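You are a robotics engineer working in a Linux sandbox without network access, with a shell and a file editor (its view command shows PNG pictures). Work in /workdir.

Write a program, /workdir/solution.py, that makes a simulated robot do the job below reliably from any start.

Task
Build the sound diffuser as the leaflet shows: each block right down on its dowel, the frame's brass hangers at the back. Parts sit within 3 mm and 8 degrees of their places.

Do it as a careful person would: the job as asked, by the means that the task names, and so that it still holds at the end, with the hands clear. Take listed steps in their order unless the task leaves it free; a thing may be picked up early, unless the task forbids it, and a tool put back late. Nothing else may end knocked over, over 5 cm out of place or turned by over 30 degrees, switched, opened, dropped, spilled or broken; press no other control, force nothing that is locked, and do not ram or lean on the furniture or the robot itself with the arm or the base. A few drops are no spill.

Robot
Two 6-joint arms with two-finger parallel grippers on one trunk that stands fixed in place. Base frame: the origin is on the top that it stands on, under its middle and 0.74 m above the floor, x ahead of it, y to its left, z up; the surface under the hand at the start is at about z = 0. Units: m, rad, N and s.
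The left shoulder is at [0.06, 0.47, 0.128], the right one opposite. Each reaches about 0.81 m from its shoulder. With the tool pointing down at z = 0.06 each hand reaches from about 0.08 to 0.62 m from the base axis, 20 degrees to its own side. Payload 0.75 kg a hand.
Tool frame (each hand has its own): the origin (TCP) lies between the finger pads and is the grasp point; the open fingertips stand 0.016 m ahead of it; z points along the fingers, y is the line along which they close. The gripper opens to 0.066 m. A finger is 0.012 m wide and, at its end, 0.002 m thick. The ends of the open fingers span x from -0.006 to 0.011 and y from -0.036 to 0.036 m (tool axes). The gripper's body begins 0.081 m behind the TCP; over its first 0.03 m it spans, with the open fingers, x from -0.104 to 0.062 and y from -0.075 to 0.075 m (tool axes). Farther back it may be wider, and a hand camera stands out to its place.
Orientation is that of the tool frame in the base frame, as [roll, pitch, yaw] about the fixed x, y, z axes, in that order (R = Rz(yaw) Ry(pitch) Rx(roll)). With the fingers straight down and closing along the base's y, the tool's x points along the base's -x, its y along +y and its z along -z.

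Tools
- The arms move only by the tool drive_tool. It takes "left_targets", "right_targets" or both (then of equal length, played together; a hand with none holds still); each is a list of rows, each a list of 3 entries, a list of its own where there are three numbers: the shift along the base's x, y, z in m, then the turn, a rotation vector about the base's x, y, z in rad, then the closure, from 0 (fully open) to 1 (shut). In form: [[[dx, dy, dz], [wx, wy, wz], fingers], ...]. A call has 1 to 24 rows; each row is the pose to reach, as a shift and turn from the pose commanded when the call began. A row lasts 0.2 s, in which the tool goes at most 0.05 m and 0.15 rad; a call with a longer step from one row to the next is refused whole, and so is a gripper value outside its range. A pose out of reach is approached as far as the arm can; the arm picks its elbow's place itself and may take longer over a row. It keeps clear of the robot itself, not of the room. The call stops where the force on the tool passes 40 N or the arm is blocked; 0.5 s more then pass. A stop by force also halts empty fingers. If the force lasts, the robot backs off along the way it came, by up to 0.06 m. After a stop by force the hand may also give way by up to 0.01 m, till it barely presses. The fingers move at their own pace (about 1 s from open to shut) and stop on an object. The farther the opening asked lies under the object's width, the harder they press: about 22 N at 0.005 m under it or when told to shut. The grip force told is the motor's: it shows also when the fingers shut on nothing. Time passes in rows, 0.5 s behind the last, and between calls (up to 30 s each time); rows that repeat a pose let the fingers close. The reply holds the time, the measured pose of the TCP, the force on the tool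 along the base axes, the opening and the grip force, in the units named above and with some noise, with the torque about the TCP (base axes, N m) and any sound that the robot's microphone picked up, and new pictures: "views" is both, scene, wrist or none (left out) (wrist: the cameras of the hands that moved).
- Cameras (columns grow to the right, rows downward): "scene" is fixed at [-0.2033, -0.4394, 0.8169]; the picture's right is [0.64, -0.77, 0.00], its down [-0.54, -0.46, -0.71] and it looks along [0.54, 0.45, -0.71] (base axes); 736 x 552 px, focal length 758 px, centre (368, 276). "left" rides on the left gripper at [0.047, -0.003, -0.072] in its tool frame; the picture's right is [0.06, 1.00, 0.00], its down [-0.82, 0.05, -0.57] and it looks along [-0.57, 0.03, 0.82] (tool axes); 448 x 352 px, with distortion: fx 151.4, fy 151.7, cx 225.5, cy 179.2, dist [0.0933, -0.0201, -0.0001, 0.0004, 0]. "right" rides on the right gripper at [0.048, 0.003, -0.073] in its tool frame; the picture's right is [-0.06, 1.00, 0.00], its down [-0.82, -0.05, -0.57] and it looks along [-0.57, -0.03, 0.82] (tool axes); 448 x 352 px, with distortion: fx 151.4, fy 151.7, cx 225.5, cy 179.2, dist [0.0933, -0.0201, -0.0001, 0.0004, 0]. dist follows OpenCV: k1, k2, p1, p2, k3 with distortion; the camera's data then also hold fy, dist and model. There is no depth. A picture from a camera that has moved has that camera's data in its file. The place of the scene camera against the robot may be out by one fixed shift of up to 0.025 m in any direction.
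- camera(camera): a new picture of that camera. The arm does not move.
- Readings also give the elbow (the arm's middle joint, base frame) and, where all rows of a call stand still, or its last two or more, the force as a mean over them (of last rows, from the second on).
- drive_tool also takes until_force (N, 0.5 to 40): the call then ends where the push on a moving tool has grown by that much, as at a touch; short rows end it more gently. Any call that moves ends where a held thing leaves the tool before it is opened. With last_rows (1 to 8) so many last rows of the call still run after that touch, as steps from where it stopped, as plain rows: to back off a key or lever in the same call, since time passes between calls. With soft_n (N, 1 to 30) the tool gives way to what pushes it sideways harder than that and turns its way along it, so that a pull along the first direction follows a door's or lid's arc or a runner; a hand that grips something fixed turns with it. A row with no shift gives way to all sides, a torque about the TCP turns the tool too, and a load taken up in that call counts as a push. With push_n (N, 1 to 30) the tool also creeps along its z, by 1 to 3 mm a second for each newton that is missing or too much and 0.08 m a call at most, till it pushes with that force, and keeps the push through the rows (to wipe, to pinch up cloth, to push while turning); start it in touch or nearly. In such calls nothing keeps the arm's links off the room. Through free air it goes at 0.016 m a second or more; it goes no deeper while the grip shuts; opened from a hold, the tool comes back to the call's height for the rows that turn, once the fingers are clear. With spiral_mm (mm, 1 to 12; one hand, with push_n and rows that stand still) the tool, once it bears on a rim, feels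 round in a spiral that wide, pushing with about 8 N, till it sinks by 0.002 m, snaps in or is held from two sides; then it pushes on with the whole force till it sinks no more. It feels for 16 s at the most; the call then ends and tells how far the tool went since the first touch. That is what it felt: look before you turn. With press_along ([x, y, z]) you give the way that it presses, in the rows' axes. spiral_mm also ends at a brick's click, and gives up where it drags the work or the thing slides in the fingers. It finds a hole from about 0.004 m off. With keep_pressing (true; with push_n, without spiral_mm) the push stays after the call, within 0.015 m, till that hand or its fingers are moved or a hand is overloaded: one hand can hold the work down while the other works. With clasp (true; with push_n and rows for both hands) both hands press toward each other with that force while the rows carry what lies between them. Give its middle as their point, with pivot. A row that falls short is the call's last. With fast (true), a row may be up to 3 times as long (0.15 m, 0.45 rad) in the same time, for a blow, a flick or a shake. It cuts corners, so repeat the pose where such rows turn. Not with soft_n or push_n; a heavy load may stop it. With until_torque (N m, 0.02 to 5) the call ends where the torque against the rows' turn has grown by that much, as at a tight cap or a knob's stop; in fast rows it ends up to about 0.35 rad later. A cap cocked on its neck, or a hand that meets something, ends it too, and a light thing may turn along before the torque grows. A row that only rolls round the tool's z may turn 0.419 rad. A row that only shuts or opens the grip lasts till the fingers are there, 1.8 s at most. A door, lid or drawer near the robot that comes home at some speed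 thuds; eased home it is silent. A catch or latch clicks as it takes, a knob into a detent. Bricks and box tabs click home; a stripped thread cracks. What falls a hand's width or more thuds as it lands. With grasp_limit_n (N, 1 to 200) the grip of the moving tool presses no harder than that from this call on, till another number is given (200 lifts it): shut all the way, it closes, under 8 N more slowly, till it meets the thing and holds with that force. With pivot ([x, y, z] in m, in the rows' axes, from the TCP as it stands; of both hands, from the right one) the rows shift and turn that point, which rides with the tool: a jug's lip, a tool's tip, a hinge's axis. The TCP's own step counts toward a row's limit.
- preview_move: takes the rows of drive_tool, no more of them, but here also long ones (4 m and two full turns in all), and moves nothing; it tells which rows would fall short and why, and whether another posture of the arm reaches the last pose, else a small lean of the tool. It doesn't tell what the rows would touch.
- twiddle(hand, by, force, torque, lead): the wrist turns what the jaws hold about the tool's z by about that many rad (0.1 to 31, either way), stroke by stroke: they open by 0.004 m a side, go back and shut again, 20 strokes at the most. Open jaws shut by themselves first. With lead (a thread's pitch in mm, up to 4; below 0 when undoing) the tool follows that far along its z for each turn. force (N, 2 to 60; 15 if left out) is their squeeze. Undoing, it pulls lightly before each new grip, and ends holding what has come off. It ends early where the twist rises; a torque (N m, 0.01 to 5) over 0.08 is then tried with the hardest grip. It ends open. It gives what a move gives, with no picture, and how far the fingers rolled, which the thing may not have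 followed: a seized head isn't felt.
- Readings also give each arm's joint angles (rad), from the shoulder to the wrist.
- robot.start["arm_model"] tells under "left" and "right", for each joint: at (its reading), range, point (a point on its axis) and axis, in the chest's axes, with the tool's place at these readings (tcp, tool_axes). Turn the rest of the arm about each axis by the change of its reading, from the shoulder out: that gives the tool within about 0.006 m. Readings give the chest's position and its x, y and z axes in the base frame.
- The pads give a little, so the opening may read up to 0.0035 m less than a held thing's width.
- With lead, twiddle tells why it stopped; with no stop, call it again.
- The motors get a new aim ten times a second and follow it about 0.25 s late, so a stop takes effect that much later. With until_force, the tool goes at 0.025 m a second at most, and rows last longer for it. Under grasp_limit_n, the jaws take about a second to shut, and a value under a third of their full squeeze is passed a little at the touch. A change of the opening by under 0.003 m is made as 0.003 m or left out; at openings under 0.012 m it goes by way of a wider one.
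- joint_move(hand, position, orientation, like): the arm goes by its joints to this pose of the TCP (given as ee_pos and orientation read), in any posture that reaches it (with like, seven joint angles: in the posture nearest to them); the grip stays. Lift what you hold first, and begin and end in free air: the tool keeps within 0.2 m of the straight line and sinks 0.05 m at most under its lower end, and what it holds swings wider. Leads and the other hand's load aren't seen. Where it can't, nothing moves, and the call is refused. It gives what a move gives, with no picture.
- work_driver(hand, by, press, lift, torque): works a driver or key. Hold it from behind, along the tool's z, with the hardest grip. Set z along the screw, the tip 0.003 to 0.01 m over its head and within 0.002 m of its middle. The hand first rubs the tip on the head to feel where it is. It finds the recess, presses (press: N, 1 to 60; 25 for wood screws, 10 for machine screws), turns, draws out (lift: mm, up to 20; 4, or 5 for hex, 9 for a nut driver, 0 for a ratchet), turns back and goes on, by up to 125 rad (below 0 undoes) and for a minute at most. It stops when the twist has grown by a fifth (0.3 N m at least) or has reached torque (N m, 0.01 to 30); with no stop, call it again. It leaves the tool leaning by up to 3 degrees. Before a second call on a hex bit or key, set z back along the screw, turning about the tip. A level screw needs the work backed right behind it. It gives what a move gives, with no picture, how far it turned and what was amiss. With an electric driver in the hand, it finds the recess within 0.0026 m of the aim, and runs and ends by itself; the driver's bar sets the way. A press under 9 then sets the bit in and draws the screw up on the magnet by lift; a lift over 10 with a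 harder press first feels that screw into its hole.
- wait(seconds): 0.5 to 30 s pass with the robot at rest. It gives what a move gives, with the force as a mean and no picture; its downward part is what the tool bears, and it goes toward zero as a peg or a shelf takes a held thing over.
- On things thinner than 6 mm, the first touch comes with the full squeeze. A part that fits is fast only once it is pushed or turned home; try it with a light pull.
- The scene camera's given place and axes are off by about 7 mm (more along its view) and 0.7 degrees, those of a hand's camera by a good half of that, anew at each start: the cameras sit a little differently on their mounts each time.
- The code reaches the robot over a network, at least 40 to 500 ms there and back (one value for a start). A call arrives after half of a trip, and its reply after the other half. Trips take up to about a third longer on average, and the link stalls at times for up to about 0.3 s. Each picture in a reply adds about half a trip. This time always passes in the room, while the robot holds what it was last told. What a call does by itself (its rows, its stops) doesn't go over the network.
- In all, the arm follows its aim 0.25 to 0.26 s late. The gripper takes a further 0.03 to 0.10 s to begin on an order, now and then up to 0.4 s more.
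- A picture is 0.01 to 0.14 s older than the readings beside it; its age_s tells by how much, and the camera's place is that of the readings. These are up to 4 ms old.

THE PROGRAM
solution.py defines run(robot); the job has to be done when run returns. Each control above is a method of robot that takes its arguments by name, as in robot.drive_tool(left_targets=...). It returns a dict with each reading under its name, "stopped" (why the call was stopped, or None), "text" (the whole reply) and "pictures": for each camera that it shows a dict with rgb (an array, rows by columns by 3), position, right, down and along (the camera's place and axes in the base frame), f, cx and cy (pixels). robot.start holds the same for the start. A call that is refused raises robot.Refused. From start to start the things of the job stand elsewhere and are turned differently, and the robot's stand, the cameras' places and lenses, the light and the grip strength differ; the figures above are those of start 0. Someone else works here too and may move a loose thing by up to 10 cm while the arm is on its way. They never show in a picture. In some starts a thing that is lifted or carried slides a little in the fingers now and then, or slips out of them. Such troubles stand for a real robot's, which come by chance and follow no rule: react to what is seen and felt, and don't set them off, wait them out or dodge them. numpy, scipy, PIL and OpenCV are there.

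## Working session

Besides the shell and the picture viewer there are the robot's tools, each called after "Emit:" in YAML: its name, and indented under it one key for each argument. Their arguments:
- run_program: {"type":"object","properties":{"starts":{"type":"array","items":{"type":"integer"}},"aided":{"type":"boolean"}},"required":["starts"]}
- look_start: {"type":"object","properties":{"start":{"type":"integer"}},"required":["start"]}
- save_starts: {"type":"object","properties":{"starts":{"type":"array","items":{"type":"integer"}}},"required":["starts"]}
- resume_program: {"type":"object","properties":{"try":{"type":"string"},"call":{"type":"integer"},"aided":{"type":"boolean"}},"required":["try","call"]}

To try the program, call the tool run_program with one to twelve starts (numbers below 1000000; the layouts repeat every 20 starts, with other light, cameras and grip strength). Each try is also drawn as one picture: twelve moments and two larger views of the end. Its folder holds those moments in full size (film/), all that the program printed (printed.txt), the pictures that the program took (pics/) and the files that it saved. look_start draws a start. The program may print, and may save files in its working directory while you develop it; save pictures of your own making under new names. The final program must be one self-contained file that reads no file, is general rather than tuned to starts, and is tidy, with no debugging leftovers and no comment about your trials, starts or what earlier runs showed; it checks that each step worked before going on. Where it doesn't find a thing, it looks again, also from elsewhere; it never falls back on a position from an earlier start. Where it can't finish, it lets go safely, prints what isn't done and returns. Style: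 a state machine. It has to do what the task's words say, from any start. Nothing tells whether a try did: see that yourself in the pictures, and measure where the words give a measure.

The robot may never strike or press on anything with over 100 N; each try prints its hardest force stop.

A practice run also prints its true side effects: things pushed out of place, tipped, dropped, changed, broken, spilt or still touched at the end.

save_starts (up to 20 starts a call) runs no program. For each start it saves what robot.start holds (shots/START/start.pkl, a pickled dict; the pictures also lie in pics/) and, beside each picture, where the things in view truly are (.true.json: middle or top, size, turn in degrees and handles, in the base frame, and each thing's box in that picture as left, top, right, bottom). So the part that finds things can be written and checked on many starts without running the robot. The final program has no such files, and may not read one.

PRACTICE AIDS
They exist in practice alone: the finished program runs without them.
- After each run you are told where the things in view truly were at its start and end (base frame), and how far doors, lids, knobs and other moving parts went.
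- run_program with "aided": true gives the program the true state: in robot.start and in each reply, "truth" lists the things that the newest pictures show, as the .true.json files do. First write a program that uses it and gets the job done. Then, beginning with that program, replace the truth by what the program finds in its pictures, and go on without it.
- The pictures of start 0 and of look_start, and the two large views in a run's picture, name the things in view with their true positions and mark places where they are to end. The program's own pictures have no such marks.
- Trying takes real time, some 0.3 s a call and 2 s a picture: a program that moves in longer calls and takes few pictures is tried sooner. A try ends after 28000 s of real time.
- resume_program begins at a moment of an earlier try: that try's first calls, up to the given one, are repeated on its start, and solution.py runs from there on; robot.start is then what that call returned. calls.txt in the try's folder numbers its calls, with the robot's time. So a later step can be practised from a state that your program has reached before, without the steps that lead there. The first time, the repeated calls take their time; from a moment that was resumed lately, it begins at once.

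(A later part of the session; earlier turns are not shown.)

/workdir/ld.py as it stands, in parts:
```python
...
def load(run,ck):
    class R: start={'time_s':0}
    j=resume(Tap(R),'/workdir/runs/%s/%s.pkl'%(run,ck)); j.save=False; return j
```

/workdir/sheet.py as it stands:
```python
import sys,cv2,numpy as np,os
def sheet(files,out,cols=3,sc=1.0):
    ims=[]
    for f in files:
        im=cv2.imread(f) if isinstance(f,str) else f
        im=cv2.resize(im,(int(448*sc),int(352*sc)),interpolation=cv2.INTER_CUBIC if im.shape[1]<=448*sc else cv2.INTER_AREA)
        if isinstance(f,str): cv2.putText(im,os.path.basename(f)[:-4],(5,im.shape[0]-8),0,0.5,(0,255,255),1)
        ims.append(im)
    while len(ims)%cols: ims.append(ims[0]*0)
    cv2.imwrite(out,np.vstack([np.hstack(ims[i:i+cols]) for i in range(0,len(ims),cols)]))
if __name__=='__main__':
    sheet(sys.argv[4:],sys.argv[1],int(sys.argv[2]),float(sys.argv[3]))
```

```bash
cd /workdir; cat ld.py brief.py; ls runs | tail -8; python3 - <<'E'
import pickle,glob,re,collections
c=pickle.load(open('/workdir/runs/024_start34/calls.pkl','rb'))
for i in (117,118,119):
    n,k,r=c[i]; print(i,n,{a:(len(b) if isinstance(b,list) else b) for a,b in k.items()}); print(r['text'][:1500]); print([x for x in r]); print()
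E
```

```text
import sys,pickle,os,glob
os.chdir('/workdir/v')
exec(open('/workdir/core.py').read()+open('/workdir/dev.py').read())
def load(run,ck):
    class R: start={'time_s':0}
    j=resume(Tap(R),'/workdir/runs/%s/%s.pkl'%(run,ck)); j.save=False; return j
import sys,re
full='-a' in sys.argv
for d in [a for a in sys.argv[1:] if a[0]!='-']:
    d=d if d.startswith('runs') else 'runs/'+d
    t=open(d+'/log.txt').read(); print(d); S=[];FM=[];MS=[]
    for part in ('call 0 t 0 real\n'+t).split('== choose '):
        L=part.split('\n'); o=L[0].split(' real')[0].replace('call ','c').replace(' t ',' t'); odd=False
        for l in L[1:]:
            if l.startswith('   plan'):
                o+=' '+re.sub(r'\s+',' ',l[8:]).replace('right','R').replace('left','L').replace('extra long','X').replace('medium','M').replace('long','L').replace('short','S').replace('.','').replace('lean ','l').replace('tip ','d'); odd|='-> [' in l
            elif 'SETBACK' in l or 'Error' in l: o+=' !!'+l.strip()[8:70].replace('the ',''); odd=True
            elif 'DROP' in l or 'EXAMINE' in l or 'FOUND' in l: o+=' '+re.sub(r'\s+',' ',l.strip().replace('EXAMINE','ex').replace('. ',' ').replace('.]',']').replace('extra long','X').replace('medium','M').replace('long','L').replace('short','S')); odd=True
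            elif re.match('== (turn_frame|stow|let_go)',l): o+=' '+l.split()[1]; odd=True
            elif 'SEATED' in l: S.append([abs(float(x)) for x in re.findall(r'-?\d+\.\d',l[l.index('['):])]); o+=' ok'
        Fs=[max(abs(float(x)) for x in re.search(r' F \[([^\]]*)\]',l).group(1).split()) for l in L if ' F [' in l]
        ms=[int(x) for l in L if 'WATCH' in l for x in re.findall(r'\*[smlxSMLX](\d+)',l)]
        FM+=Fs; MS+=[min(ms)] if ms else []
        if odd or full or len(Fs)>26 or max(Fs or [0])>20: print(' ',o,'n',len(Fs),'F',max(Fs or [0]),'m',min(ms or [0]))
    print('  seats',len(S),'worst',[max(c) for c in zip(*S)],'Fmax',max(FM or [0]),'min*',sorted(MS)[:3],[l for l in t.split('\n') if l.startswith('==')][-1])
022_start22
022_start24
022_start26
023_start13
024_start28
024_start29
024_start30
024_start34
117 drive_tool {'left_targets': 5, 'views': 'wrist'}
time_s: 334.4
left_ee_pos: [0.1259, 0.0061, 0.0761]
left_orientation: [3.087, 0.838, 1.499]
left_contact_force: [0.9, -2.2, -1.1]
left_torque: [-0.01, 0.08, -0.05]
left_opening: 0.0454
left_grasp_force: 0.0
left_joint angles: [1.365, 0.152, 0.0, 2.176, -1.482, -0.154, 1.293]
left_elbow: [0.0809, 0.368, 0.416]
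right_ee_pos: [0.2583, -0.4229, 0.2487]
right_orientation: [-3.138, -0.063, 3.117]
right_contact_force: [-0.4, 0.3, -0.1]
right_torque: [-0.02, -0.02, 0.01]
right_opening: 0.0454
right_grasp_force: 0.1
right_joint angles: [0.22, -0.469, 0.0, 1.955, 0.012, 1.719, 0.244]
right_elbow: [-0.021, -0.488, 0.422]
left joints allow a turn about the tool's z of: [4.363, -1.745]
chest position: [-0.0001, -0.0, 0.128]
chest axes: [[1.0, 0.0, 0.0], [0.0, 1.0, 0.0], [0.0, 0.0, 1.0]]
['stopped', 'text', 'time_s', 'left_ee_pos', 'left_orientation', 'left_contact_force', 'left_torque', 'left_opening', 'left_grasp_force', 'left_joint angles', 'left_elbow', 'right_ee_pos', 'right_orientation', 'right_contact_force', 'right_torque', 'right_opening', 'right_grasp_force', 'right_joint angles', 'right_elbow', "left joints allow a turn about the tool's z of", 'chest position', 'chest axes', 'truth', 'pictures']

118 drive_tool {'left_targets': 24}
time_s: 339.4
left_ee_pos: [0.2146, 0.0149, 0.1394]
left_orientation: [2.939, 0.946, 1.646]
left_contact_force: [-0.2, -0.6, -1.3]
left_torque: [0.07, 0.06, -0.1]
left_opening: 0.0454
left_grasp_force: 0.1
left_joint angles: [1.241, 0.038, 0.0, 2.142, -2.073, -0.007, 1.923]
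left_elbow: [0.083, 0.4031, 0.4258]
left hand out of reach, approached as far as the arm can: row 6 (row 6: joint 4 at its end (1 is at the shoulder); short by 0.02 m and 0.07 rad)
right_ee_pos: [0.2583, -0.4229, 0.2487]
right_orientation: [-3.138, -0.063, 3.117]
right_contact_force: [-0.7, -0.1, -1.1]
right_torque: [0.02, -0.01, 0.02]
right_opening: 0.0454
right_grasp_force: 0.1
right_joint angles: [0.22, -0.469, 0.0, 1.955, 0.012, 1.719, 0.244]
right_elbow: [-0.021, -0.488, 0.422]
left joints allow a turn about the tool's z of: [5.934, -1.92]
chest position: [-0.0001, -0.0, 0.128]
chest axes: [[1.0, 0.0, 0.0], [0.0, 1.0, 0.0], [0.0, 0.0, 1.0]]
['stopped', 'text', 'time_s', 'left_ee_pos', 'left_orientation', 'left_contact_force', 'left_torque', 'left_opening', 'left_grasp_force', 'left_joint angles', 'left_elbow', 'left hand out of reach, approached as far as the arm can', 'right_ee_pos', 'right_orientation', 'right_contact_force', 'right_torque', 'right_opening', 'right_grasp_force', 'right_joint angles', 'right_elbow', "left joints allow a turn about the tool's z of", 'chest position', 'chest axes', 'truth', 'pictures']

119 drive_tool {'left_targets': 1}
time_s: 340.4
left_ee_pos: [0.2147, 0.0147, 0.1398]
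left_orientation: [2.939, 0.946, 1.646]
left_contact_force: [0.0, -0.6, -0.8]
left_mean force: [-0.27, -1.04, -0.56]
left_torque: [0.05, 0.02, -0.14]
left_opening: 0.0454
left_grasp_force: 0.0
left_joint angles: [1.241, 0.037, 0.0, 2.142, -2.073, -0.007, 1.923]
left_elbow: [0.083, 0.4031, 0.4258]
right_ee_pos: [0.2583, -0.4229, 0.2487]
right_orientation: [-3.138, -0.063, 3.117]
right_contact_force: [-0.1, -0.4, 0.8]
right_mean force: [-0.23, -0.13, -0.18]
right_torque: [0.01, 0.0, 0.0]
right_opening: 0.0454
right_grasp_force: 0.0
right_joint angles: [0.22, -0.469, 0.0, 1.955, 0.012, 1.719, 0.244]
right_elbow: [-0.021, -0.488, 0.422]
left joints allow a turn about the tool's z of: [5.934, -6.109]
chest position: [-0.0001, -0.0, 0.128]
chest axes: [[1.0, 0.0, 0.0], [0.0, 1.0, 0.0], [0.0, 0.0, 1.0]]
['stopped', 'text', 'time_s', 'left_ee_pos', 'left_orientation', 'left_contact_force', 'left_mean force', 'left_torque', 'left_opening', 'left_grasp_force', 'left_joint angles', 'left_elbow', 'right_ee_pos', 'right_orientation', 'right_contact_force', 'right_mean force', 'right_torque', 'right_opening', 'right_grasp_force', 'right_joint angles', 'right_elbow', "left joints allow a turn about the tool's z of", 'chest position', 'chest axes', 'truth', 'pictures']
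```

```bash
cd /workdir; python3 - <<'E'
import pickle,glob,re,collections,os
for d in sorted(glob.glob('/workdir/runs/0[12][0-9]_*')):
    p=d+'/calls.pkl'
    if not os.path.exists(p): continue
    if int(os.path.basename(d)[:3])<17: continue
    try: c=pickle.load(open(p,'rb'))
    except Exception as e: print(d,e); continue
    for i,x in enumerate(c[1:],1):
        t=x[2].get('text','')
        if 'out of reach' in t or 'short' in t.split('\n')[0]:
            l=[l for l in t.split('\n') if 'reach' in l]
            print(os.path.basename(d),i,l[0][:260] if l else t[:200])
E
```

```text
022_start21 404 right hand out of reach, approached as far as the arm can: row 2 (row 2: the arm would meet the robot's body; short by 0.01 m and 0.0 rad)
024_start34 118 left hand out of reach, approached as far as the arm can: row 6 (row 6: joint 4 at its end (1 is at the shoulder); short by 0.02 m and 0.07 rad)
024_start34 132 left hand out of reach, approached as far as the arm can: row 5 (row 5: the arm would meet the other arm; short by 0.01 m and 0.035 rad)
024_start34 134 left hand out of reach, approached as far as the arm can: row 4 (row 4: the arm can't take that pose from this posture; short by 0.005 m and 0.0 rad)
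```

```bash
cd /workdir; sed -n 1,400p runs/024_start34/log.txt | grep -n -A32 '^== release call 11[5-7]' | cut -c1-220; grep -B12 -A8 '^   404 ' runs/022_start21/log.txt | cut -c1-220; python3 - <<'E'
import pickle,numpy as np
c=pickle.load(open('/workdir/runs/024_start34/calls.pkl','rb'))
print(c[0]['arm_model']['left'])
c=pickle.load(open('/workdir/runs/022_start21/calls.pkl','rb'))
for i in (403,404,405):
    print(c[i][2]['text'][:900])
E
```

```text
315:== release call 115 t 331 real 411 cpu 75
316-   117 t334 l at [129   4  78] err [0.3 -2.2 4.0|-0.4 0.1 0.3] F [ 0.9 -2.2 -1.1] op 45.4
317-   117 WATCH cam [0.0 0.3 -0.3|0.2 0.1 -0.1] fr [ 0.4 -0.5] 85 F84 *s86 S58 x95 l74 S92 g91 
318-      misfit [0.1 -0.5 0.1|-0.2 0.0 0.4] aim []
319-   truth [0.123, 0.002, 0.019] yaw 179.0 tilt 90 est-true [ 0.2 -1.4  0.1] frame [0.28, 0.06, 0.016] -90.0
320-== choose call 117 t 334 real 415 cpu 75
321-   119 t340 l at [218  15 140] err [-52.3 -404.8 -110.5|-32.2 -49.0 -70.7] F [ 0.  -0.6 -0.8] op 45.4
322-   plan right short [130.  14.  19.] -> [130.   0.   0.] lean 40 tip 14.7
323-== approach call 119 t 340 real 422 cpu 77
324-   120 t345 r at [133  -8  86] err [2.4 -0.7 1.4|0.2 0.0 0.0] F [0.2 1.1 0.7] op 48.2
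325-   120 WATCH cam [-0.5 -3.2 -0.6|-0.4 0.1 -0.0] fr [-0.4  0.2] 81 F78 m100 *s79 S68 S87 S94 S96 g88 
326-      hole short [None, np.False_] False
327-== grasp call 120 t 345 real 427 cpu 77
328-   121 t347 r at [130  -7  60] err [0.6 0.1 0.8|0.0 -0.0 -0.1] F [ 0.  -0.2  1.6] op 48.2
329-   122 t349 r at [130  -7  29] err [0.5 -0.3 0.0|0.0 0.1 -0.1] F [-0.2  0.4  2. ] op 48.2
330-   122 WATCH cam [-0.7 -0.3 -0.3|-0.1 0.0 0.2] fr [-0.1  0. ] 0 F86 m100 *s84 m84 g97 
331-   124 t353 r at [131  -5  62] err [1.6 1.4 2.3|0.1 -0.1 -0.6] F [ 1.2 -0.6 -2.8] op 37.1
332-   124 WATCH cam [0.0 -0.5 0.1|-0.0 0.0 -0.0] fr [-0.1  0. ] 79 F78 *s80 S66 S74 S83 S96 held [-1.4 0.4 0.9|-0.3 1.0 -1.2]
333-   124 WATCH cam [-0.1 -0.1 0.1|-0.0 0.0 -0.0] fr [-0. -0.] 79 F78 *s86 S66 S72 S83 S96 held [0.1 0.1 -0.1|-0.3 0.1 -0.0]
334-   truth [0.125, 0.004, 0.052] yaw 179.0 tilt 90 est-true [-0.6 -0.7  0.2] frame [0.28, 0.06, 0.016] -90.0
335-== bring call 124 t 353 real 436 cpu 78
336-   126 t367 r at [129  -8  48] err [-1.9 -0.6 -1.1|0.0 -0.2 0.3] F [0.2 0.8 1.7] op 37.1
337-   126 WATCH cam [-0.2 0.1 1.4|-0.2 0.2 -0.0] fr [0.2 0.1] 88 F85 *s100 S100 held [-0.8 -0.2 -0.3|-0.1 -2.1 0.6]
338-== set_down call 126 t 367 real 456 cpu 83
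339-   127 t369 r at [129  -8  32] err [-0.9 1.2 0.3|-0.1 -0.1 0.2] F [-1.   0.8  1.3] op 37.1
340-   127 WATCH cam [-0.0 0.0 1.0|-0.1 0.1 -0.0] fr [0.1 0.6] 89 F89 *s100 S83 held [-0.3 -0.2 -0.1|0.3 -1.0 0.4]
341-      misfit [-1.3 0.6 9.1|-1.2 0.4 0.1] aim [[0. 0.]]
342-   128 t371 r at [131 -10  31] err [0.7 -0.4 -0.4|-0.2 -0.1 -0.2] F [ 0.7  3.  -1.3] op 37.1
343-      misfit [0.9 -0.4 7.5|-0.2 -0.2 -0.2] aim [[0. 0.]]
344-   129 t373 r at [130  -6  26] err [0.2 3.2 5.4|0.9 -0.3 0.3] F [-0.2 -1.5  8.3] op 37.1 C
345-== release call 129 t 373 real 464 cpu 83
346-   131 t376 r at [129  -7  68] err [-0.4 0.1 0.3|0.1 0.1 -0.2] F [-0.1  0.5 -4.3] op 45.4
347-   131 WATCH cam [0.6 -1.3 0.6|0.0 0.0 0.1] fr [ 0.1 -1.4] 89 F88 *s100 S87 S100 S81 g98 
      misfit [0.7 0.2 0.4|0.1 -0.4 -0.2] aim []
   truth [0.26, 0.15, 0.068] yaw 91.0 tilt 0 est-true [-0.1  0.5 -0.8] frame [0.313, 0.093, 0.016] -88.0
   SEATED (2, 1) [0.7 0.2 0.4|0.1 -0.4 -0.2]
== choose call 400 t 953 real 1511 cpu 164
   401 t960 l at [271 419 252] err [0.5 -1.2 1.6|-0.2 -0.2 0.2] F [ 4.  -0.9  1.8] op 44.5
   plan right extra long [ 113. -250.   17.] -> [130.  60.   0.] lean 50 tip 50.7
== approach call 401 t 960 real 1520 cpu 168
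   402 t965 r at [ 149 -294   83] err [-0.4 0.3 -0.6|-0.0 0.3 0.0] F [1.2 0.1 0.4] op 51.1
   402 WATCH cam [-0.6 -3.2 0.1|-0.0 0.1 0.2] fr [-0.   0.2] 0 *x100 g95 
      hole extra long [None, None] None
== grasp call 402 t 965 real 1526 cpu 168
   403 t967 r at [ 148 -293   59] err [-0.9 0.3 -0.0|0.0 0.2 -0.1] F [ 0.3 -0.8  2.9] op 51.1
   404 t968 r at [ 150 -293   45] err [0.8 1.0 16.1|-0.2 0.1 -0.2] F [ 0.6 -0.1  1.7] op 51.1
   404 WATCH cam [0.5 -0.9 -0.1|-0.0 0.2 0.0] fr [-0.  0.] 0 *x100 g97 
   405 t970 r at [ 149 -294   45] err [0.5 -0.2 16.2|-0.2 0.4 -0.3] F [ 1.  -0.4  2.2] op 51.1
   407 t973 r at [ 147 -294   99] err [-1.0 0.2 11.9|-0.2 0.8 -0.4] F [-0.1  1.2 -4.4] op 37.2
   407 WATCH cam [2.8 5.5 1.7|-0.1 0.5 0.1] fr [-0.2 -0.5] 71 F64 *x93 S82 held [-7.0 0.7 -8.3|-0.3 -0.2 0.2]
   truth [0.15, -0.289, 0.072] yaw -158.0 tilt 90 est-true [-0.   5.1  0.6] frame [0.313, 0.093, 0.016] -88.0
== bring call 407 t 973 real 1537 cpu 169
   409 t982 r at [130  22  87] err [3.1 -7.3 6.4|-2.2 0.3 -0.5] F [0.3 0.4 0. ] op 37.2
   409 WATCH cam [0.2 0.0 0.8|-0.1 0.2 -0.0] fr [0.  0.1] 82 F76 S100 *x93 L89 M87 X44 held [0.4 -0.5 0.5|0.2 0.6 0.3]
== set_down call 409 t 982 real 1549 cpu 169
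{'at': [0.98663, 0.82345, 0.0, 0.30543, 0.00017, 2.02214, 0.9821], 'range': [[-3.05433, 3.05433], [-1.81514, 1.22173], [0.0, 0.0], [0.03491, 3.10669], [-3.05433, 3.05433], [-1.8326, 2.19911], [-3.05433, 3.05433]], 'point': [[0.06, 0.47, -0.048], [0.06, 0.47, 0.0], [0.06, 0.47, 0.0], [0.2037, 0.2527, 0.1603], [0.3034, 0.1019, 0.2458], [0.3532, 0.0264, 0.2886], [0.3526, 0.0273, 0.1838]], 'axis': [[0.0, 0.0, -1.0], [0.8342, 0.5514, 0.0], [0.0, 0.0, 0.0], [0.8342, 0.5514, 0.0], [-0.4985, 0.7541, -0.4277], [0.8343, 0.5514, -0.0002], [0.0054, -0.0077, 1.0]], 'slides': [False, False, False, False, False, False, False], 'tcp': [0.3522, 0.028, 0.0888], 'tool_axes': [[-1.0, 0.0039, 0.0046], [0.0039, 1.0, 0.0077], [-0.0046, 0.0077, -1.0]]}
time_s: 967.2
left_ee_pos: [0.2745, 0.4163, 0.2516]
left_orientation: [-3.119, 0.012, -3.108]
left_contact_force: [2.1, -1.5, 1.2]
left_torque: [0.0, -0.08, 0.02]
left_opening: 0.0445
left_grasp_force: 0.1
left_joint angles: [0.229, -0.464, 0.0, 1.941, 0.019, 1.649, 0.262]
left_elbow: [-0.0188, 0.4878, 0.423]
right_ee_pos: [0.152, -0.2927, 0.0537]
right_orientation: [-3.094, 0.66, -0.794]
right_contact_force: [0.3, -0.8, 2.9]
right_torque: [-0.05, 0.11, 0.09]
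right_opening: 0.0511
right_grasp_force: 0.0
right_joint angles: [0.456, -0.232, 0.0, 2.637, 0.749, 1.063, -2.363]
right_elbow: [0.05, -0.4749, 0.4339]
right joints allow a turn about the tool's z of: [5.411, -0.698]
chest position: [-0.0001, -0.0001, 0.1282]
chest axes: [[1.0, 0.0, 0.0], [0.0, 1.0, 0.0], [0.0, 0.0, 1.0]]
time_s: 968.3
left_ee_pos: [0.2744, 0.4164, 0.2516]
left_orientation: [-3.119, 0.012, -3.108]
left_contact_force: [1.8, -0.4, 1.0]
left_torque: [0.02, -0.07, 0.0]
left_opening: 0.0445
left_grasp_force: 0.0
left_joint angles: [0.229, -0.464, 0.0, 1.941, 0.019, 1.649, 0.262]
left_elbow: [-0.0188, 0.4878, 0.423]
right_ee_pos: [0.1533, -0.2924, 0.0398]
right_orientation: [-3.096, 0.658, -0.796]
right_contact_force: [0.6, -0.1, 1.7]
right_torque: [-0.05, 0.05, 0.12]
right_opening: 0.0511
right_grasp_force: 0.1
right_joint angles: [0.456, -0.176, 0.0, 2.653, 0.775, 1.011, -2.417]
right_elbow: [0.0652, -0.4672, 0.4341]
right hand out of reach, approached as far as the arm can: row 2 (row 2: the arm would meet the robot's body; short by 0.01 m and 0.0 rad)
right joints allow a turn about the tool's z of: [2.443, 0.0]
chest position: [-0.0001, -0.0001, 0.1282]
chest axes: [[1.0, 0.0, 0.0], [0.0, 
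time_s: 969.8
left_ee_pos: [0.2743, 0.4164, 0.2515]
left_orientation: [-3.119, 0.012, -3.108]
left_contact_force: [2.2, -0.5, -0.1]
left_torque: [0.01, -0.09, 0.04]
left_opening: 0.0445
left_grasp_force: 0.0
left_joint angles: [0.229, -0.464, 0.0, 1.941, 0.019, 1.649, 0.262]
left_elbow: [-0.0188, 0.4878, 0.423]
right_ee_pos: [0.1523, -0.2927, 0.0398]
right_orientation: [-3.094, 0.658, -0.796]
right_contact_force: [1.0, -0.4, 2.2]
right_torque: [0.02, 0.08, 0.1]
right_opening: 0.0511
right_grasp_force: 0.1
right_joint angles: [0.456, -0.178, 0.0, 2.656, 0.777, 1.011, -2.417]
right_elbow: [0.0652, -0.4681, 0.4342]
right joints allow a turn about the tool's z of: [2.443, 0.0]
chest position: [-0.0001, -0.0001, 0.1282]
chest axes: [[1.0, 0.0, 0.0], [0.0, 1.0, 0.0], [0.0, 0.0, 1.0]]
```

```bash
cd /workdir; python3 - <<'E'
import pickle,glob,os,numpy as np
for d in sorted(glob.glob('/workdir/runs/0[12][0-9]_*')):
    p=d+'/calls.pkl'
    if not os.path.exists(p) or int(os.path.basename(d)[:3])<18: continue
    c=pickle.load(open(p,'rb'))
    J=np.array([x[2][s+'_joint angles'] for x in c[1:] for s in ('left','right')])
    print(os.path.basename(d),'j4 min %.2f n<.4 %d'%(J[:,5].min(),(J[:,5]<.4).sum()),'j3 max %.2f'%abs(J[:,4]).max(),'elbow max %.2f'%J[:,3].max())
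E
grep -B14 -A14 '^   313 WATCH' runs/024_start29/log.txt | cut -c1-200 | head -60; echo; grep -B8 -A12 '^   265 WATCH' runs/024_start30/log.txt | cut -c1-200 | head -50; cat b1.py
```

```text
018_start4 j4 min 0.18 n<.4 23 j3 max 2.16 elbow max 2.73
018_start6 j4 min 0.37 n<.4 2 j3 max 1.30 elbow max 2.60
019_start11 j4 min 0.62 n<.4 0 j3 max 0.77 elbow max 2.67
019_start2 j4 min 0.61 n<.4 0 j3 max 0.62 elbow max 2.72
019_start5 j4 min 0.60 n<.4 0 j3 max 0.80 elbow max 2.68
019_start7 j4 min 0.64 n<.4 0 j3 max 1.20 elbow max 2.66
019_start8 j4 min 0.65 n<.4 0 j3 max 0.61 elbow max 2.73
019_start9 j4 min 0.69 n<.4 0 j3 max 0.56 elbow max 2.72
020_start12 j4 min 0.64 n<.4 0 j3 max 0.61 elbow max 2.68
020_start13 j4 min 0.64 n<.4 0 j3 max 0.59 elbow max 2.71
020_start15 j4 min 0.51 n<.4 0 j3 max 0.59 elbow max 2.73
020_start16 j4 min 0.65 n<.4 0 j3 max 0.49 elbow max 2.66
020_start17 j4 min 0.65 n<.4 0 j3 max 0.61 elbow max 2.72
020_start25 j4 min 0.59 n<.4 0 j3 max 0.64 elbow max 2.72
020_start27 j4 min 0.66 n<.4 0 j3 max 0.68 elbow max 2.72
020_start31 j4 min 0.61 n<.4 0 j3 max 0.62 elbow max 2.70
021_start18 j4 min 0.39 n<.4 2 j3 max 0.71 elbow max 2.73
021_start19 j4 min 0.59 n<.4 0 j3 max 0.56 elbow max 2.75
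021_start20 j4 min 0.61 n<.4 0 j3 max 0.52 elbow max 2.72
021_start23 j4 min 0.26 n<.4 4 j3 max 0.65 elbow max 2.68
022_start21 j4 min 0.11 n<.4 26 j3 max 2.32 elbow max 2.75
022_start22 j4 min 0.17 n<.4 25 j3 max 2.09 elbow max 2.73
022_start24 j4 min 0.17 n<.4 12 j3 max 2.32 elbow max 2.72
022_start26 j4 min 0.35 n<.4 2 j3 max 0.74 elbow max 2.60
024_start28 j4 min 0.62 n<.4 0 j3 max 0.43 elbow max 2.70
024_start29 j4 min 0.07 n<.4 35 j3 max 2.40 elbow max 2.72
024_start30 j4 min 0.14 n<.4 24 j3 max 2.79 elbow max 2.73
024_start34 j4 min -0.23 n<.4 39 j3 max 2.92 elbow max 2.65
   plan left long [402. 317.   3.] -> (0, 2) lean 0 tip 27.0
== approach call 307 t 888 real 1026 cpu 154
   308 t894 l at [403 315 129] err [0.5 -0.3 0.9|-0.2 -0.4 -0.0] F [-3.3  1.  -0.2] op 60.5
   308 WATCH cam [-0.5 -0.4 1.9|0.1 0.1 0.1] fr [-0.1  0.4] 86 F91 x89 M88 L80 S95 *l84 M84 M67 x96 l78 M85 S100 g94 
      hole long [None, np.False_] False
== grasp call 308 t 894 real 1033 cpu 154
   309 t897 l at [402 315 104] err [-0.3 0.2 1.2|-0.0 -0.0 0.1] F [ 0.4 -0.5  2.5] op 60.5
   310 t898 l at [403 314  74] err [0.7 -0.3 0.6|-0.0 0.0 -0.1] F [ 0.7 -0.4  1.2] op 60.5
   310 WATCH cam [0.1 -0.1 0.1|0.1 0.1 -0.0] fr [0.  0.3] 83 F87 x100 S94 *l82 M65 x100 g100 
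   312 t902 l at [403 314 102] err [0.4 0.2 -0.9|0.1 0.3 0.1] F [ 1.9  0.  -2.4] op 36.9
   312 WATCH cam [-0.1 -0.2 0.5|0.1 -0.0 -0.0] fr [0. 0.] 90 F98 x94 M94 *l84 M83 M77 x100 S100 held [0.0 -0.3 -0.3|0.5 0.3 -0.6]
   truth [0.397, 0.323, 0.073] yaw -90.0 tilt 1 est-true [ 3.4 -1.2 -0.6] frame [0.322, 0.102, 0.016] -92.0
== bring call 312 t 902 real 1042 cpu 155
   313 t906 l at [352 113 188] err [0.6 -0.2 -0.5|-0.2 0.0 0.1] F [-3.   4.3 -2.1] op 36.9
   313 WATCH cam [0.3 -0.1 -0.0|0.0 0.0 0.0] fr [0.1 0.1] 84 F80 M96 L83 M86 S85 *l68 x97 M88 l100 x92 l94 M91 held [0.1 -0.1 0.1|0.1 0.1 0.1]
   313 WATCH cam [0.0 -0.0 -0.0|-0.0 0.0 -0.0] fr [ 0. -0.] 71 F68 M49 L83 M90 S85 *l46 x97 M88 l100 x92 l94 M91 S0 held [0.9 -1.1 0.9|0.9 1.2 0.8]
   SETBACK bring the block is not in the fingers as it was
== recover call 313 t 906 real 1047 cpu 156
   314 t911 l at [321 119 250] err [-0.3 0.1 0.6|0.0 -0.1 -0.0] F [ 2.6 -4.   0.2] op 36.9
   314 WATCH cam [-0.0 -0.8 0.2|-0.0 -0.1 -0.1] fr [ 0.4 -0.9] 80 F74 x83 M72 L66 S77 x98 M95 S90 *l50 x97 S89 l97 M97 x91 S98 l100 M99 M0 S32 held [-0.1 -0.3 -0.3|0.2 -0.2 0.2]
== bring call 314 t 911 real 1055 cpu 158
   315 t918 l at [358 113 198] err [0.5 -0.2 -3.0|0.3 0.0 -0.2] F [ 1.2 -0.9  0.3] op 36.9
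   315 WATCH cam [-0.6 0.1 -0.2|0.3 -0.2 0.1] fr [-0.4  0.3] 76 F78 x100 M100 *l59 S96 M98 S96 M96 M18 S23 held [0.5 -0.1 -0.1|-0.1 0.1 0.1]
   315 WATCH cam [-0.2 -0.1 0.0|0.0 -0.0 0.0] fr [ 0. -0.] 76 F78 x100 M100 *l66 S96 M99 S96 M96 M18 S23 held [0.2 0.2 0.1|-0.1 0.1 -0.1]
== insert call 315 t 918 real 1064 cpu 159
   316 t921 l at [356 112 181] err [-0.5 -0.1 -0.0|0.0 0.1 0.1] F [ 4.  -3.7 -0.7] op 36.9
   316 WATCH cam [-0.2 -0.1 0.1|0.0 -0.1 -0.0] fr [-0.  -0.2] 78 F78 x89 S84 M97 S94 M99 S86 M97 M14 *l43 S0 held [-0.0 -0.0 -0.0|0.0 -0.0 0.0]
   SETBACK insert the block is not in the fingers as it was
== recover call 316 t 921 real 1069 cpu 160
   317 t926 l at [322 118 250] err [0.6 -0.2 0.4|0.0 -0.0 0.1] F [-3.   4.7 -3.1] op 36.9

== press call 262 t 665 real 785 cpu 98
   263 t667 l at [297 178  88] err [0.9 0.0 3.8|-0.3 -0.3 -0.3] F [-3.7  5.2 11.9] op 37.5 C
   263 WATCH cam [-0.1 0.0 0.1|-0.0 0.0 0.0] fr [0.1 0. ] 81 F84 x80 M75 l100 M100 S73 *l82 S100 M55 M74 held [0.9 0.4 -0.3|-0.4 0.9 -0.1]
      misfit [0.2 -0.0 -0.2|0.1 0.6 -0.2] aim []
   truth [0.298, 0.177, 0.055] yaw -91.0 tilt 0 est-true [ 1.3  0.7 -0.6] frame [0.311, 0.119, 0.016] -91.0
   HOME l 2 (1, 1) tool-axes [-0.1  0.   0.2] [0.2 -0.0 -0.2|0.1 0.6 -0.2]
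== release call 263 t 667 real 790 cpu 98
   265 t671 l at [297 177 131] err [-0.3 -0.8 -0.7|-0.0 -0.0 0.2] F [ 0.3 -0.5 -2.9] op 45.3
   265 WATCH cam [0.1 -0.4 -0.2|0.0 -0.0 -0.0] fr [ 0.1 -0. ] 85 F73 x61 M82 l97 S70 x54 M99 S80 *L90 M96 S93 M86 x71 M81 S95 g98 
      misfit [0.2 0.2 -0.2|0.2 -0.1 -0.1] aim []
   truth [0.299, 0.177, 0.055] yaw -91.0 tilt 0 est-true [-0.2  0.9 -0.6] frame [0.311, 0.119, 0.016] -91.0
   SEATED (1, 1) [0.2 0.2 -0.2|0.2 -0.1 -0.1]
== choose call 265 t 671 real 794 cpu 98
   plan left long [396. 322.   3.] -> (0, 2) lean 0 tip 27.0
== approach call 265 t 671 real 796 cpu 100
   266 t678 l at [397 318 131] err [1.5 -1.3 1.5|-0.1 -0.1 -0.1] F [-3.3  1.1 -0.8] op 60.3
   266 WATCH cam [0.1 -0.4 1.8|0.2 0.0 0.1] fr [-0.1  0.4] 91 F89 x85 *l84 M94 L89 M84 S97 M92 x100 l96 M100 g94 
      hole long [None, np.False_] False
== grasp call 266 t 678 real 801 cpu 100
   267 t680 l at [397 318 104] err [1.2 -0.7 -0.2|0.0 0.1 -0.0] F [ 0.9 -0.1  2.7] op 60.3
   268 t682 l at [395 318  75] err [-0.8 -0.4 0.7|-0.0 0.1 -0.0] F [ 0.  -0.6  2.1] op 60.3
# bench: slides in the fingers
exec(open('/workdir/ld.py').read())
rng=np.random.default_rng(1); out=[]
for run in sys.argv[1:]:
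    calls=pickle.load(open('/workdir/runs/%s/calls.pkl'%run,'rb'))
    for f in sorted(glob.glob('/workdir/runs/%s/ck_*_bring.pkl'%run)):
        n=int(f.split('ck_')[1][:3]); j=load(run,os.path.basename(f)[:-4]); j.__class__=Job
        for a in j.arms: a.bound=1
        k=n+1
        while k<len(calls) and not calls[k][2].get('pictures') and k<n+3: k+=1
        if k>=len(calls) or not calls[k][2].get('pictures') or calls[k][2][j.arm.name+'_opening']<.03 or not j.cell: continue
        j.take_in(calls[k][2]); saved=j.model.saved(); b=j.block
        try: j.check_block()
        except Setback: continue
        ref=b.local; m0=b.match
        for t in range(3):
            j.model.restore(saved)
            d=np.array([rng.normal()*.003,0,-rng.uniform(0,.010),0,rng.normal()*6*DEG,0])*[(1,1,1,1,1,1),(0,0,1,0,0,0),(.5,0,.3,0,1.3,0)][t]
            b.local=pose(None,PAD+d[:3])@pose(turn(d[3:]))@pose(None,-PAD)@b.local
            try: j.check_block(); ok=True
            except Setback: ok=False
            e=gap(b.local,ref); e=np.r_[e[:3]*1e3,e[3:]/DEG]; out.append((ok,length(e[:3]),length(e[3:])))
            if not ok or length(e[:3])>1.5 or length(e[3:])>1.5: print(run[:3],n,'SMLX'[b.kind],ok,'d',(d[[0,2]]*1e3).round(),round(d[4]/DEG),'err',e[[0,2,4]].round(1),'%.2f %.2f'%(m0,b.match or 0))
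o=np.array(out); print(len(o),'refused',(o[:,0]==0).sum(),'wrong',((o[:,0]==1)&((o[:,1]>1.5)|(o[:,2]>1.5))).sum(), 'cpu',time.process_time())
```

```bash
cd /workdir; python3 sheet.py v/a.jpg 2 0.8 runs/024_start29/o_312.jpg runs/024_start29/o_313.jpg runs/024_start29/o_316.jpg runs/024_start30/o_271.jpg; ls runs/024_start30/o_27*; grep -A40 '^   268 t682' runs/024_start30/log.txt | cut -c1-200
```

```text
runs/024_start30/o_270.jpg
runs/024_start30/o_271.jpg
runs/024_start30/o_272.jpg
runs/024_start30/o_273.jpg
runs/024_start30/o_274.jpg
runs/024_start30/o_276.jpg
runs/024_start30/o_278.jpg
   268 t682 l at [395 318  75] err [-0.8 -0.4 0.7|-0.0 0.1 -0.0] F [ 0.  -0.6  2.1] op 60.3
   268 WATCH cam [0.0 0.3 0.6|0.2 -0.1 0.0] fr [-0.   0.1] 87 F81 x92 *l72 M100 L77 M87 S96 x100 g96 
   270 t685 l at [394 319 104] err [-0.4 0.2 -0.8|-0.0 -0.0 0.1] F [ 0.4 -0.4 -3.2] op 36.9
   270 WATCH cam [0.3 -0.2 0.4|0.0 -0.0 -0.0] fr [ 0. -0.] 94 F94 x91 *l81 M92 S95 M96 x100 held [0.1 0.8 -0.6|-0.7 0.1 -0.0]
   truth [0.396, 0.321, 0.073] yaw -91.0 tilt 1 est-true [1.  0.  0.5] frame [0.311, 0.119, 0.016] -91.0
== bring call 270 t 685 real 809 cpu 101
   271 t689 l at [336 136 189] err [0.9 -0.4 0.2|0.0 0.0 -0.0] F [-3.2  3.  -1.9] op 36.9
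   271 WATCH cam [-0.4 -0.8 -0.8|-0.0 0.1 0.2] fr [ 0.1 -0.7] 81 F77 M84 *l61 M89 S75 L84 x90 M83 l90 x88 l100 M91 held [-0.1 -0.1 -0.2|0.1 -0.1 0.0]
   SETBACK bring the block is not in the fingers as it was
== recover call 271 t 689 real 814 cpu 102
   272 t694 l at [307 139 248] err [0.4 -0.4 -1.6|0.2 -0.1 -0.0] F [ 1.2 -2.1 -1.8] op 36.9
   272 WATCH cam [-0.1 -0.2 0.2|0.1 -0.0 -0.1] fr [0.1 0. ] 87 F76 x89 M98 *l91 S71 x80 M98 S95 L69 x91 l94 M93 x95 S91 l91 M97 S97 held [0.1 0.1 0.1|-0.1 0.2 -0.3]
== bring call 272 t 694 real 820 cpu 104
   273 t700 l at [335 136 190] err [-0.5 -0.0 -0.5|-0.1 0.0 -0.0] F [-0.1  0.7 -0.5] op 36.9
   273 WATCH cam [-0.5 -0.5 0.2|0.0 0.2 0.2] fr [ 0.1 -0.2] 82 F80 M82 *l65 M95 S75 L84 x91 M81 l96 x87 l100 M91 held [-0.2 -0.1 -0.0|0.1 -0.3 0.3]
== insert call 273 t 700 real 826 cpu 104
   274 t702 l at [336 135 172] err [-0.1 1.0 1.4|-0.2 0.2 0.0] F [ 0.4 -0.6  1.9] op 36.9
   274 WATCH cam [-0.2 0.2 0.0|0.1 -0.0 0.1] fr [-0.3  0.1] 81 F78 M86 *l64 S97 M91 S72 L81 x90 M81 l97 x90 l100 M97 held [0.1 -0.1 -0.1|0.1 0.1 0.1]
      misfit [-0.1 1.1 86.4|-0.1 0.2 -0.2] aim [[ 1.5 -0. ]]
   275 t705 l at [335 135 159] err [-0.1 0.6 0.1|0.1 0.0 0.3] F [-1.   0.6  1.8] op 36.9 C
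      misfit [-0.1 -0.8 73.6|0.0 0.0 0.2] aim []
   276 t707 l at [336 134 145] err [-0.3 -0.9 -0.1|0.1 0.0 0.1] F [ 0.1 -0.6  1.4] op 36.9
   276 WATCH cam [0.1 0.2 0.2|-0.0 -0.0 -0.0] fr [-0.1  0.2] 82 F82 M88 *l65 S100 M86 S68 L82 M73 M94 x87 l99 held [0.2 0.0 0.2|-0.0 0.2 -0.1]
      misfit [-0.0 -0.6 59.9|0.2 -0.0 0.2] aim [[1.5 1.5]]
   277 t710 l at [337 134 134] err [0.0 -1.0 0.4|0.3 -0.0 0.0] F [0.5 0.1 1.8] op 36.9 C
      misfit [1.5 -2.1 49.0|0.3 -0.0 0.0] aim []
   278 t712 l at [335 137 120] err [-0.1 -0.2 -0.5|0.1 0.2 -0.2] F [ 3.6 -4.6 -0.9] op 36.9
   278 WATCH cam [0.1 0.4 -0.2|0.0 0.1 0.0] fr [0.2 0.1] 88 F85 M95 *l76 S100 S84 L92 M65 M97 x89 l98 held [0.0 0.0 -0.2|-0.0 0.0 0.0]
      misfit [-0.6 0.2 34.5|0.1 0.3 -0.2] aim [[-1.2 -0. ]]
   279 t714 l at [335 137 109] err [-0.1 -0.3 0.3|0.2 0.2 0.2] F [-1.   0.7  0.8] op 36.9 C
      misfit [-0.3 1.1 23.8|0.2 0.2 0.2] aim []
   280 t716 l at [335 137 105] err [-0.3 0.7 -0.6|0.1 0.1 0.1] F [ 0.5 -0.8  1.7] op 36.9
   280 WATCH cam [-0.2 0.3 0.2|0.0 0.0 -0.0] fr [-0.4  0.2] 82 F79 M90 *l72 S100 S84 L93 M96 x85 l99 M44 held [0.5 -0.1 0.0|0.1 0.5 -0.2]
      misfit [-0.5 1.4 20.6|0.6 0.2 0.3] aim [[0. 0.]]
   281 t718 l at [335 136 105] err [0.5 -0.1 -1.2|0.3 -0.1 0.2] F [ 3.9 -5.2 -0.8] op 36.9
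      misfit [0.5 0.2 19.8|0.3 -0.1 0.2] aim [[0. 0.]]
   282 t720 l at [334 137  94] err [-0.7 0.4 -0.9|0.0 0.1 0.1] F [-0.2 -1.1  1.9] op 36.9 C
      misfit [-0.8 0.4 8.6|-0.0 0.1 0.0] aim []
== press call 282 t 720 real 851 cpu 106
   283 t722 l at [335 136  85] err [-0.1 -0.5 3.8|-0.2 -0.3 -0.0] F [-0.4  0.  10.5] op 36.9 C
   283 WATCH cam [0.1 0.6 0.3|0.0 -0.0 0.0] fr [-0.1  0. ] 78 F77 *l70 S80 L90 M96 x90 l97 M33 held [0.2 -0.0 -0.0|0.1 0.3 0.1]
```

View /workdir/v/a.jpg

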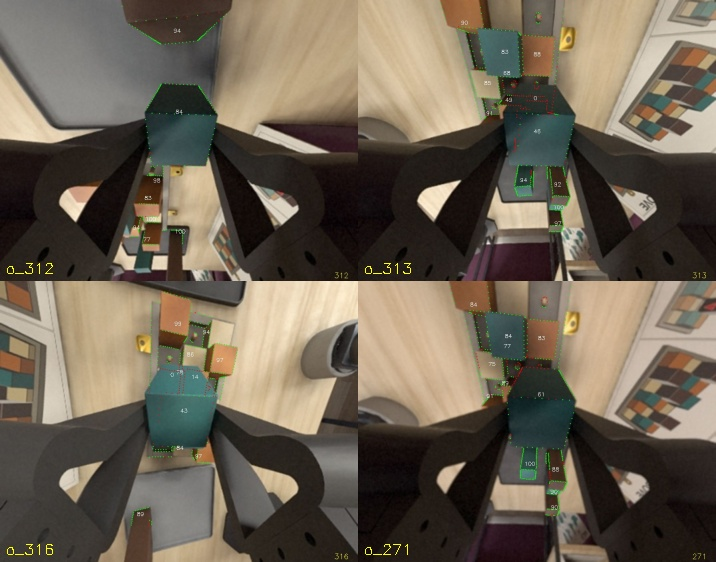

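```bash
cd /workdir; cat src/20_picture.py
```

```text
# ---------------------------------------------------------------- pictures

def within(value, low, high, softness):
    """1 between the bounds, falling softly to 0 outside them."""
    return np.clip(1 - np.maximum(low - value, value - high) / softness, 0, 1)


def table_colour(rgb):
    """The colour of the bare table in a picture that shows much of it."""
    pixels = cv2.blur(rgb.astype(np.float32), (3, 3)).reshape(-1, 3) + 4
    red, blue = np.log(pixels[:, 0] / pixels[:, 1]), np.log(pixels[:, 2] / pixels[:, 1])
    bright = (pixels[:, 1] > np.percentile(pixels[:, 1], 60)) & (red > -0.1) & (red < 0.4) & (blue > -0.75)
    return np.median(pixels[bright & (blue < np.percentile(blue[bright], 70))], axis=0)


class Picture:
    """A hand camera's picture with its lens, its edge strengths and a map of each colour."""

    def __init__(self, data, table):
        raw = data["rgb"].astype(np.float32)
        self.rgb = cv2.GaussianBlur(raw, (0, 0), 0.6)
        self.size = np.array(raw.shape[1::-1])
        self.focal = np.array([data["f"], data.get("fy", data["f"])])
        self.centre = np.array([data["cx"], data["cy"]])
        self.lens = np.array(data.get("dist", np.zeros(5)))
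        smooth = cv2.GaussianBlur(raw, (0, 0), 1.0) + 4
        relative = np.log(smooth / table)
        red, blue = relative[..., 0] - relative[..., 1], relative[..., 2] - relative[..., 1]
        value = np.exp(relative[..., 1])
        shade = np.maximum(0, 0.65 - value)     # bare wood is warmer in the shade
        self.colours = np.dstack([
            within(red, -0.07, 0.09 + 0.45 * shade, 0.06) * within(blue, -0.32, 0.02, 0.07)
            * within(value, 0.2, 9, 0.1),
            within(red, 0.26, 2, 0.1) * within(blue, -2, -0.2, 0.14),
            within(red, -3, -0.4, 0.15),
            within(red, 0.08, 0.5, 0.08) * within(blue, -0.2, 0.2, 0.12) * within(value, 0, 0.6, 0.15),
            within(red, -0.25, 0.02, 0.06) * within(blue, 0.1, 0.5, 0.07),
            np.ones_like(red)]).astype(np.float32)
        self.scale = (np.sqrt(cv2.GaussianBlur(raw.mean(2), (0, 0), 2.5) + 10) * 1.2).astype(np.float32)
        self.table = within(red, -0.07, 0.09, 0.06) * within(blue, -0.3, 0.04, 0.07) * within(value, 0.35, 9, 0.1)
        self.brass = within(red, -0.02, 0.3, 0.08) * within(blue, -3, -0.45, 0.15)
        self.paper = within(red, -0.25, 0.0, 0.06) * within(blue, 0.1, 0.5, 0.07) * within(value, 0.6, 9, 0.1)
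        self.edge_maps = {}
        self.covered = np.zeros(raw.shape[:2], np.uint8)
        self.camera = np.eye(4)

    def project(self, points):
        """The pixels of points in base axes, and whether they lie in the picture."""
        local = (points - self.camera[:3, 3]) @ self.camera[:3, :3]
        depth = np.maximum(local[..., 2], 1e-4)
        x, y = local[..., 0] / depth, local[..., 1] / depth
        square = np.minimum(x * x + y * y, 3.2)
        k1, k2, p1, p2, k3 = self.lens
        radial = 1 + square * (k1 + square * (k2 + square * k3))
        pixels = np.stack([x * radial + 2 * p1 * x * y + p2 * (square + 2 * x * x),
                           y * radial + p1 * (square + 2 * y * y) + 2 * p2 * x * y], -1) * self.focal + self.centre
        return pixels, (square < 3.2) & (pixels > 3).all(-1) & (pixels < self.size - 4).all(-1)

    def at(self, image, pixels, *channel):
        """The values of a map at the nearest pixels."""
        index = (np.clip(pixels, 0, self.size - 1) + 0.5).astype(int)
        return image[(index[..., 1], index[..., 0], *channel)]

    def across(self, points, directions):
        """For points on edges: pixel, whether it is in view, and the edge's normal in the picture."""
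        pixels, inside = self.project(points)
        tangents = unit(self.project(points + directions * 1e-4)[0] - pixels)
        return pixels, inside, np.stack([-tangents[..., 1], tangents[..., 0]], -1)

    def peaks(self, pixels, normals, reach):
        """Looks across edges. Gives for each the offsets (px) and the strengths (0 to 1) of the steps."""
        offsets = np.arange(-np.ceil(reach) - 2, np.ceil(reach) + 2.1, 0.5)
        line = pixels[:, None] + offsets[:, None] * normals[:, None]
        sideways = (normals[:, ::-1] * (1, -1))[:, None]
        profile = sum(cv2.remap(self.rgb, (line + k * sideways).astype(np.float32), None, cv2.INTER_LINEAR,
                                borderMode=cv2.BORDER_REPLICATE) for k in (-1, 0, 1)) / 3
        step = length(profile[:, 4:] + profile[:, 3:-1] - profile[:, 1:-3] - profile[:, :-4]) / 2
        before, here, after = step[:, :-2], step[:, 1:-1], step[:, 2:]
        fine = np.clip(0.25 * (before - after) / (before - 2 * here + after - 1e-6), -0.3, 0.3)
        contrast = here / self.at(self.scale, line[:, 3:-3])
        strength = np.where((here > before) & (here >= after), contrast ** 3 / (contrast ** 3 + 0.8), 0)
        return offsets[3:-3] + fine, strength

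    def strength(self, pixels, normals, blur):
        """How much of an edge with the given normal there is near each pixel (0 to 1)."""
        if blur not in self.edge_maps:
            dx, dy = (cv2.Sobel(self.rgb, -1, *order) / self.scale[..., None] / 4 for order in ((1, 0), (0, 1)))
            xx, yy, xy = (dx * dx).sum(2), (dy * dy).sum(2), (dx * dy).sum(2)
            tensor = np.dstack([xx - yy, 2 * xy]) / (xx + yy + 1)[..., None]
            self.edge_maps[blur] = cv2.GaussianBlur(tensor, (0, 0), blur) * blur
        tensor, x, y = self.at(self.edge_maps[blur], pixels), normals[..., 0], normals[..., 1]
        return np.clip(1.6 * (tensor[..., 0] * (x * x - y * y) + tensor[..., 1] * 2 * x * y), 0, 1)

    def spots(self):
        """The pixels of small spots that are lighter and warmer than what lies round them."""
        warmth = np.log(self.rgb + 4) @ np.array([2, 0, -1], np.float32)
        peak = cv2.GaussianBlur(warmth, (0, 0), 1.5) - cv2.medianBlur(cv2.GaussianBlur(warmth, (0, 0), 4.0), 5)
        return np.argwhere((peak == cv2.dilate(peak, np.ones((9, 9)))) & (peak > 0.05))[:, ::-1]

    def cover(self, outline):
        """Marks what lies behind an outline of points in base axes as hidden."""
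        points = np.vstack([np.linspace(a, b, 12) for a, b in zip(outline, outline[1:])])
        pixels, inside = self.project(points)
        pixels = pixels[inside]
        side = 0 if pixels[0, 0] < self.centre[0] else self.size[0]
        bottom = self.size[1]
        polygon = np.vstack([(side, pixels[0, 1]), pixels, (pixels[-1, 0], bottom), (side, bottom)])
        cv2.fillPoly(self.covered, [polygon.round().astype(np.int32)], 1)
        cv2.polylines(self.covered, [polygon.round().astype(np.int32)], True, 1, 9)


class Edges:
    """Points on the visible edges of one thing, and the steps in the picture near each."""

    def __init__(self, thing, picture, points, pixels, normals, sides):
        self.thing, self.pixels, self.normals, self.sides = thing, pixels, normals, sides
        slopes = np.stack([((picture.project(points + axis * 1e-5)[0] - pixels) * normals).sum(1) * 1e5
                           for axis in np.eye(3)], -1)
        self.rows = np.c_[slopes, np.cross(points, slopes)]
        self.middle = points.mean(0)
        self.offsets = self.strengths = self.motion = self.doubt = None

    def measure(self, picture, reach):
        self.offsets, self.strengths = picture.peaks(self.pixels, self.normals, reach)
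        for sign, colours in zip((-1, 1), self.sides):
            beside = self.pixels[:, None] + (self.offsets + 2.2 * sign)[..., None] * self.normals[:, None]
            self.strengths = self.strengths * (0.3 + 0.7 * picture.at(picture.colours, beside, colours[:, None]))

    def nearest(self, expected, width):
        """The mean offset of the steps near the expected offsets, and how sure each is (0 to 1)."""
        weights = self.strengths * np.exp(-0.5 * ((self.offsets - expected[:, None]) / width[:, None]) ** 2)
        total = weights.sum(1)
        return (weights * self.offsets).sum(1) / (total + 1e-9), total / (total + 0.15)

    def match(self):
        """The share of the points that lie on a step of the right colours."""
        return np.minimum(1, 2.5 * (self.strengths * (abs(self.offsets) < 1.0)).max(1)).mean()


def plain_edges(thing, things, picture, held):
    """The points on a thing's edges that the picture should show, clear of all other edges."""
    eye = picture.camera[:3, 3]
    points, directions = carry(thing.pose, thing.edges[0]), thing.edges[1] @ thing.pose[:3, :3].T
    pixels, keep, normals = picture.across(points, directions)
    keep &= length(np.cross(unit(points - eye), directions)) > 0.12
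    if not held:
        keep &= picture.at(picture.covered, pixels) == 0
    points, directions, pixels, normals = points[keep], directions[keep], pixels[keep], normals[keep]
    sideways = unit(np.cross(points - eye, directions)) * 1e-4
    sideways /= ((picture.project(points + sideways)[0] - pixels) * normals).sum(1)[:, None]
    targets = points + np.array([-2.6, -0.05, 0.05, 2.6])[:, None, None] * sideways
    shares, owners, faces = (part.reshape(4, -1) for part in cast(things, eye, targets.reshape(-1, 3)))
    keep = ((faces[0] == faces[1]) & (faces[2] == faces[3]) & (faces[1] != faces[2])
            & (abs(shares[1:3].min(0) - 1) < 0.01) & (owners[1:3] == things.index(thing)).any(0))
    colours = np.array([other.colour for other in things] + [ANY])
    return points[keep], pixels[keep], normals[keep], colours[owners[1:3, keep]]


def dowel_edges(frame, things, picture):
    """The points on the outlines of the free dowels that the picture should show."""
    feet = np.array([cell_place(cell) for cell in CELLS])
    points = carry(frame.pose, feet[:, None] + frame.dowel)
    pixels, inside = picture.project(points)
    lean = pixels[:, -32:].mean(1) - pixels[:, :32].mean(1)
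    angles = np.arctan2(lean[:, 1], lean[:, 0])[:, None] + np.arange(8) * np.pi / 4
    normals = np.stack([np.cos(angles), np.sin(angles)], -1)
    index = np.arange(len(feet))[:, None], np.einsum("dkc,dvc->dkv", normals, pixels).argmax(2)
    points, pixels, normals = points[index].reshape(-1, 3), pixels[index].reshape(-1, 2), normals.reshape(-1, 2)
    keep = inside[index].ravel() & (picture.at(picture.covered, pixels) == 0)
    keep &= cast(things, picture.camera[:3, 3], points)[0] > 0.995
    return points[keep], pixels[keep], normals[keep], np.tile([[WOOD], [ANY]], keep.sum())


def finger_outlines(opening, points=FINGER):
    """The outlines of both fingers in tool axes."""
    return [(points + (0, opening / 2, 0)) * (1, sign, 1) for sign in (-1, 1)]


def finger_lines(arm):
    """Points on the outlines of an arm's fingers, and the outline's direction at each, in base axes."""
    lines = [along(outline[k], outline[k + 1], count) for outline in finger_outlines(arm.opening)
             for k, count in enumerate((16, 3, 20))]
    points, directions = (np.vstack(part) for part in zip(*lines))
    return carry(arm.pose, points), directions @ arm.pose[:3, :3].T


def finger_edges(arm, picture):
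    points, directions = finger_lines(arm)
    pixels, keep, normals = picture.across(points, directions)
    return points[keep], pixels[keep], normals[keep], np.full((2, keep.sum()), ANY)
```

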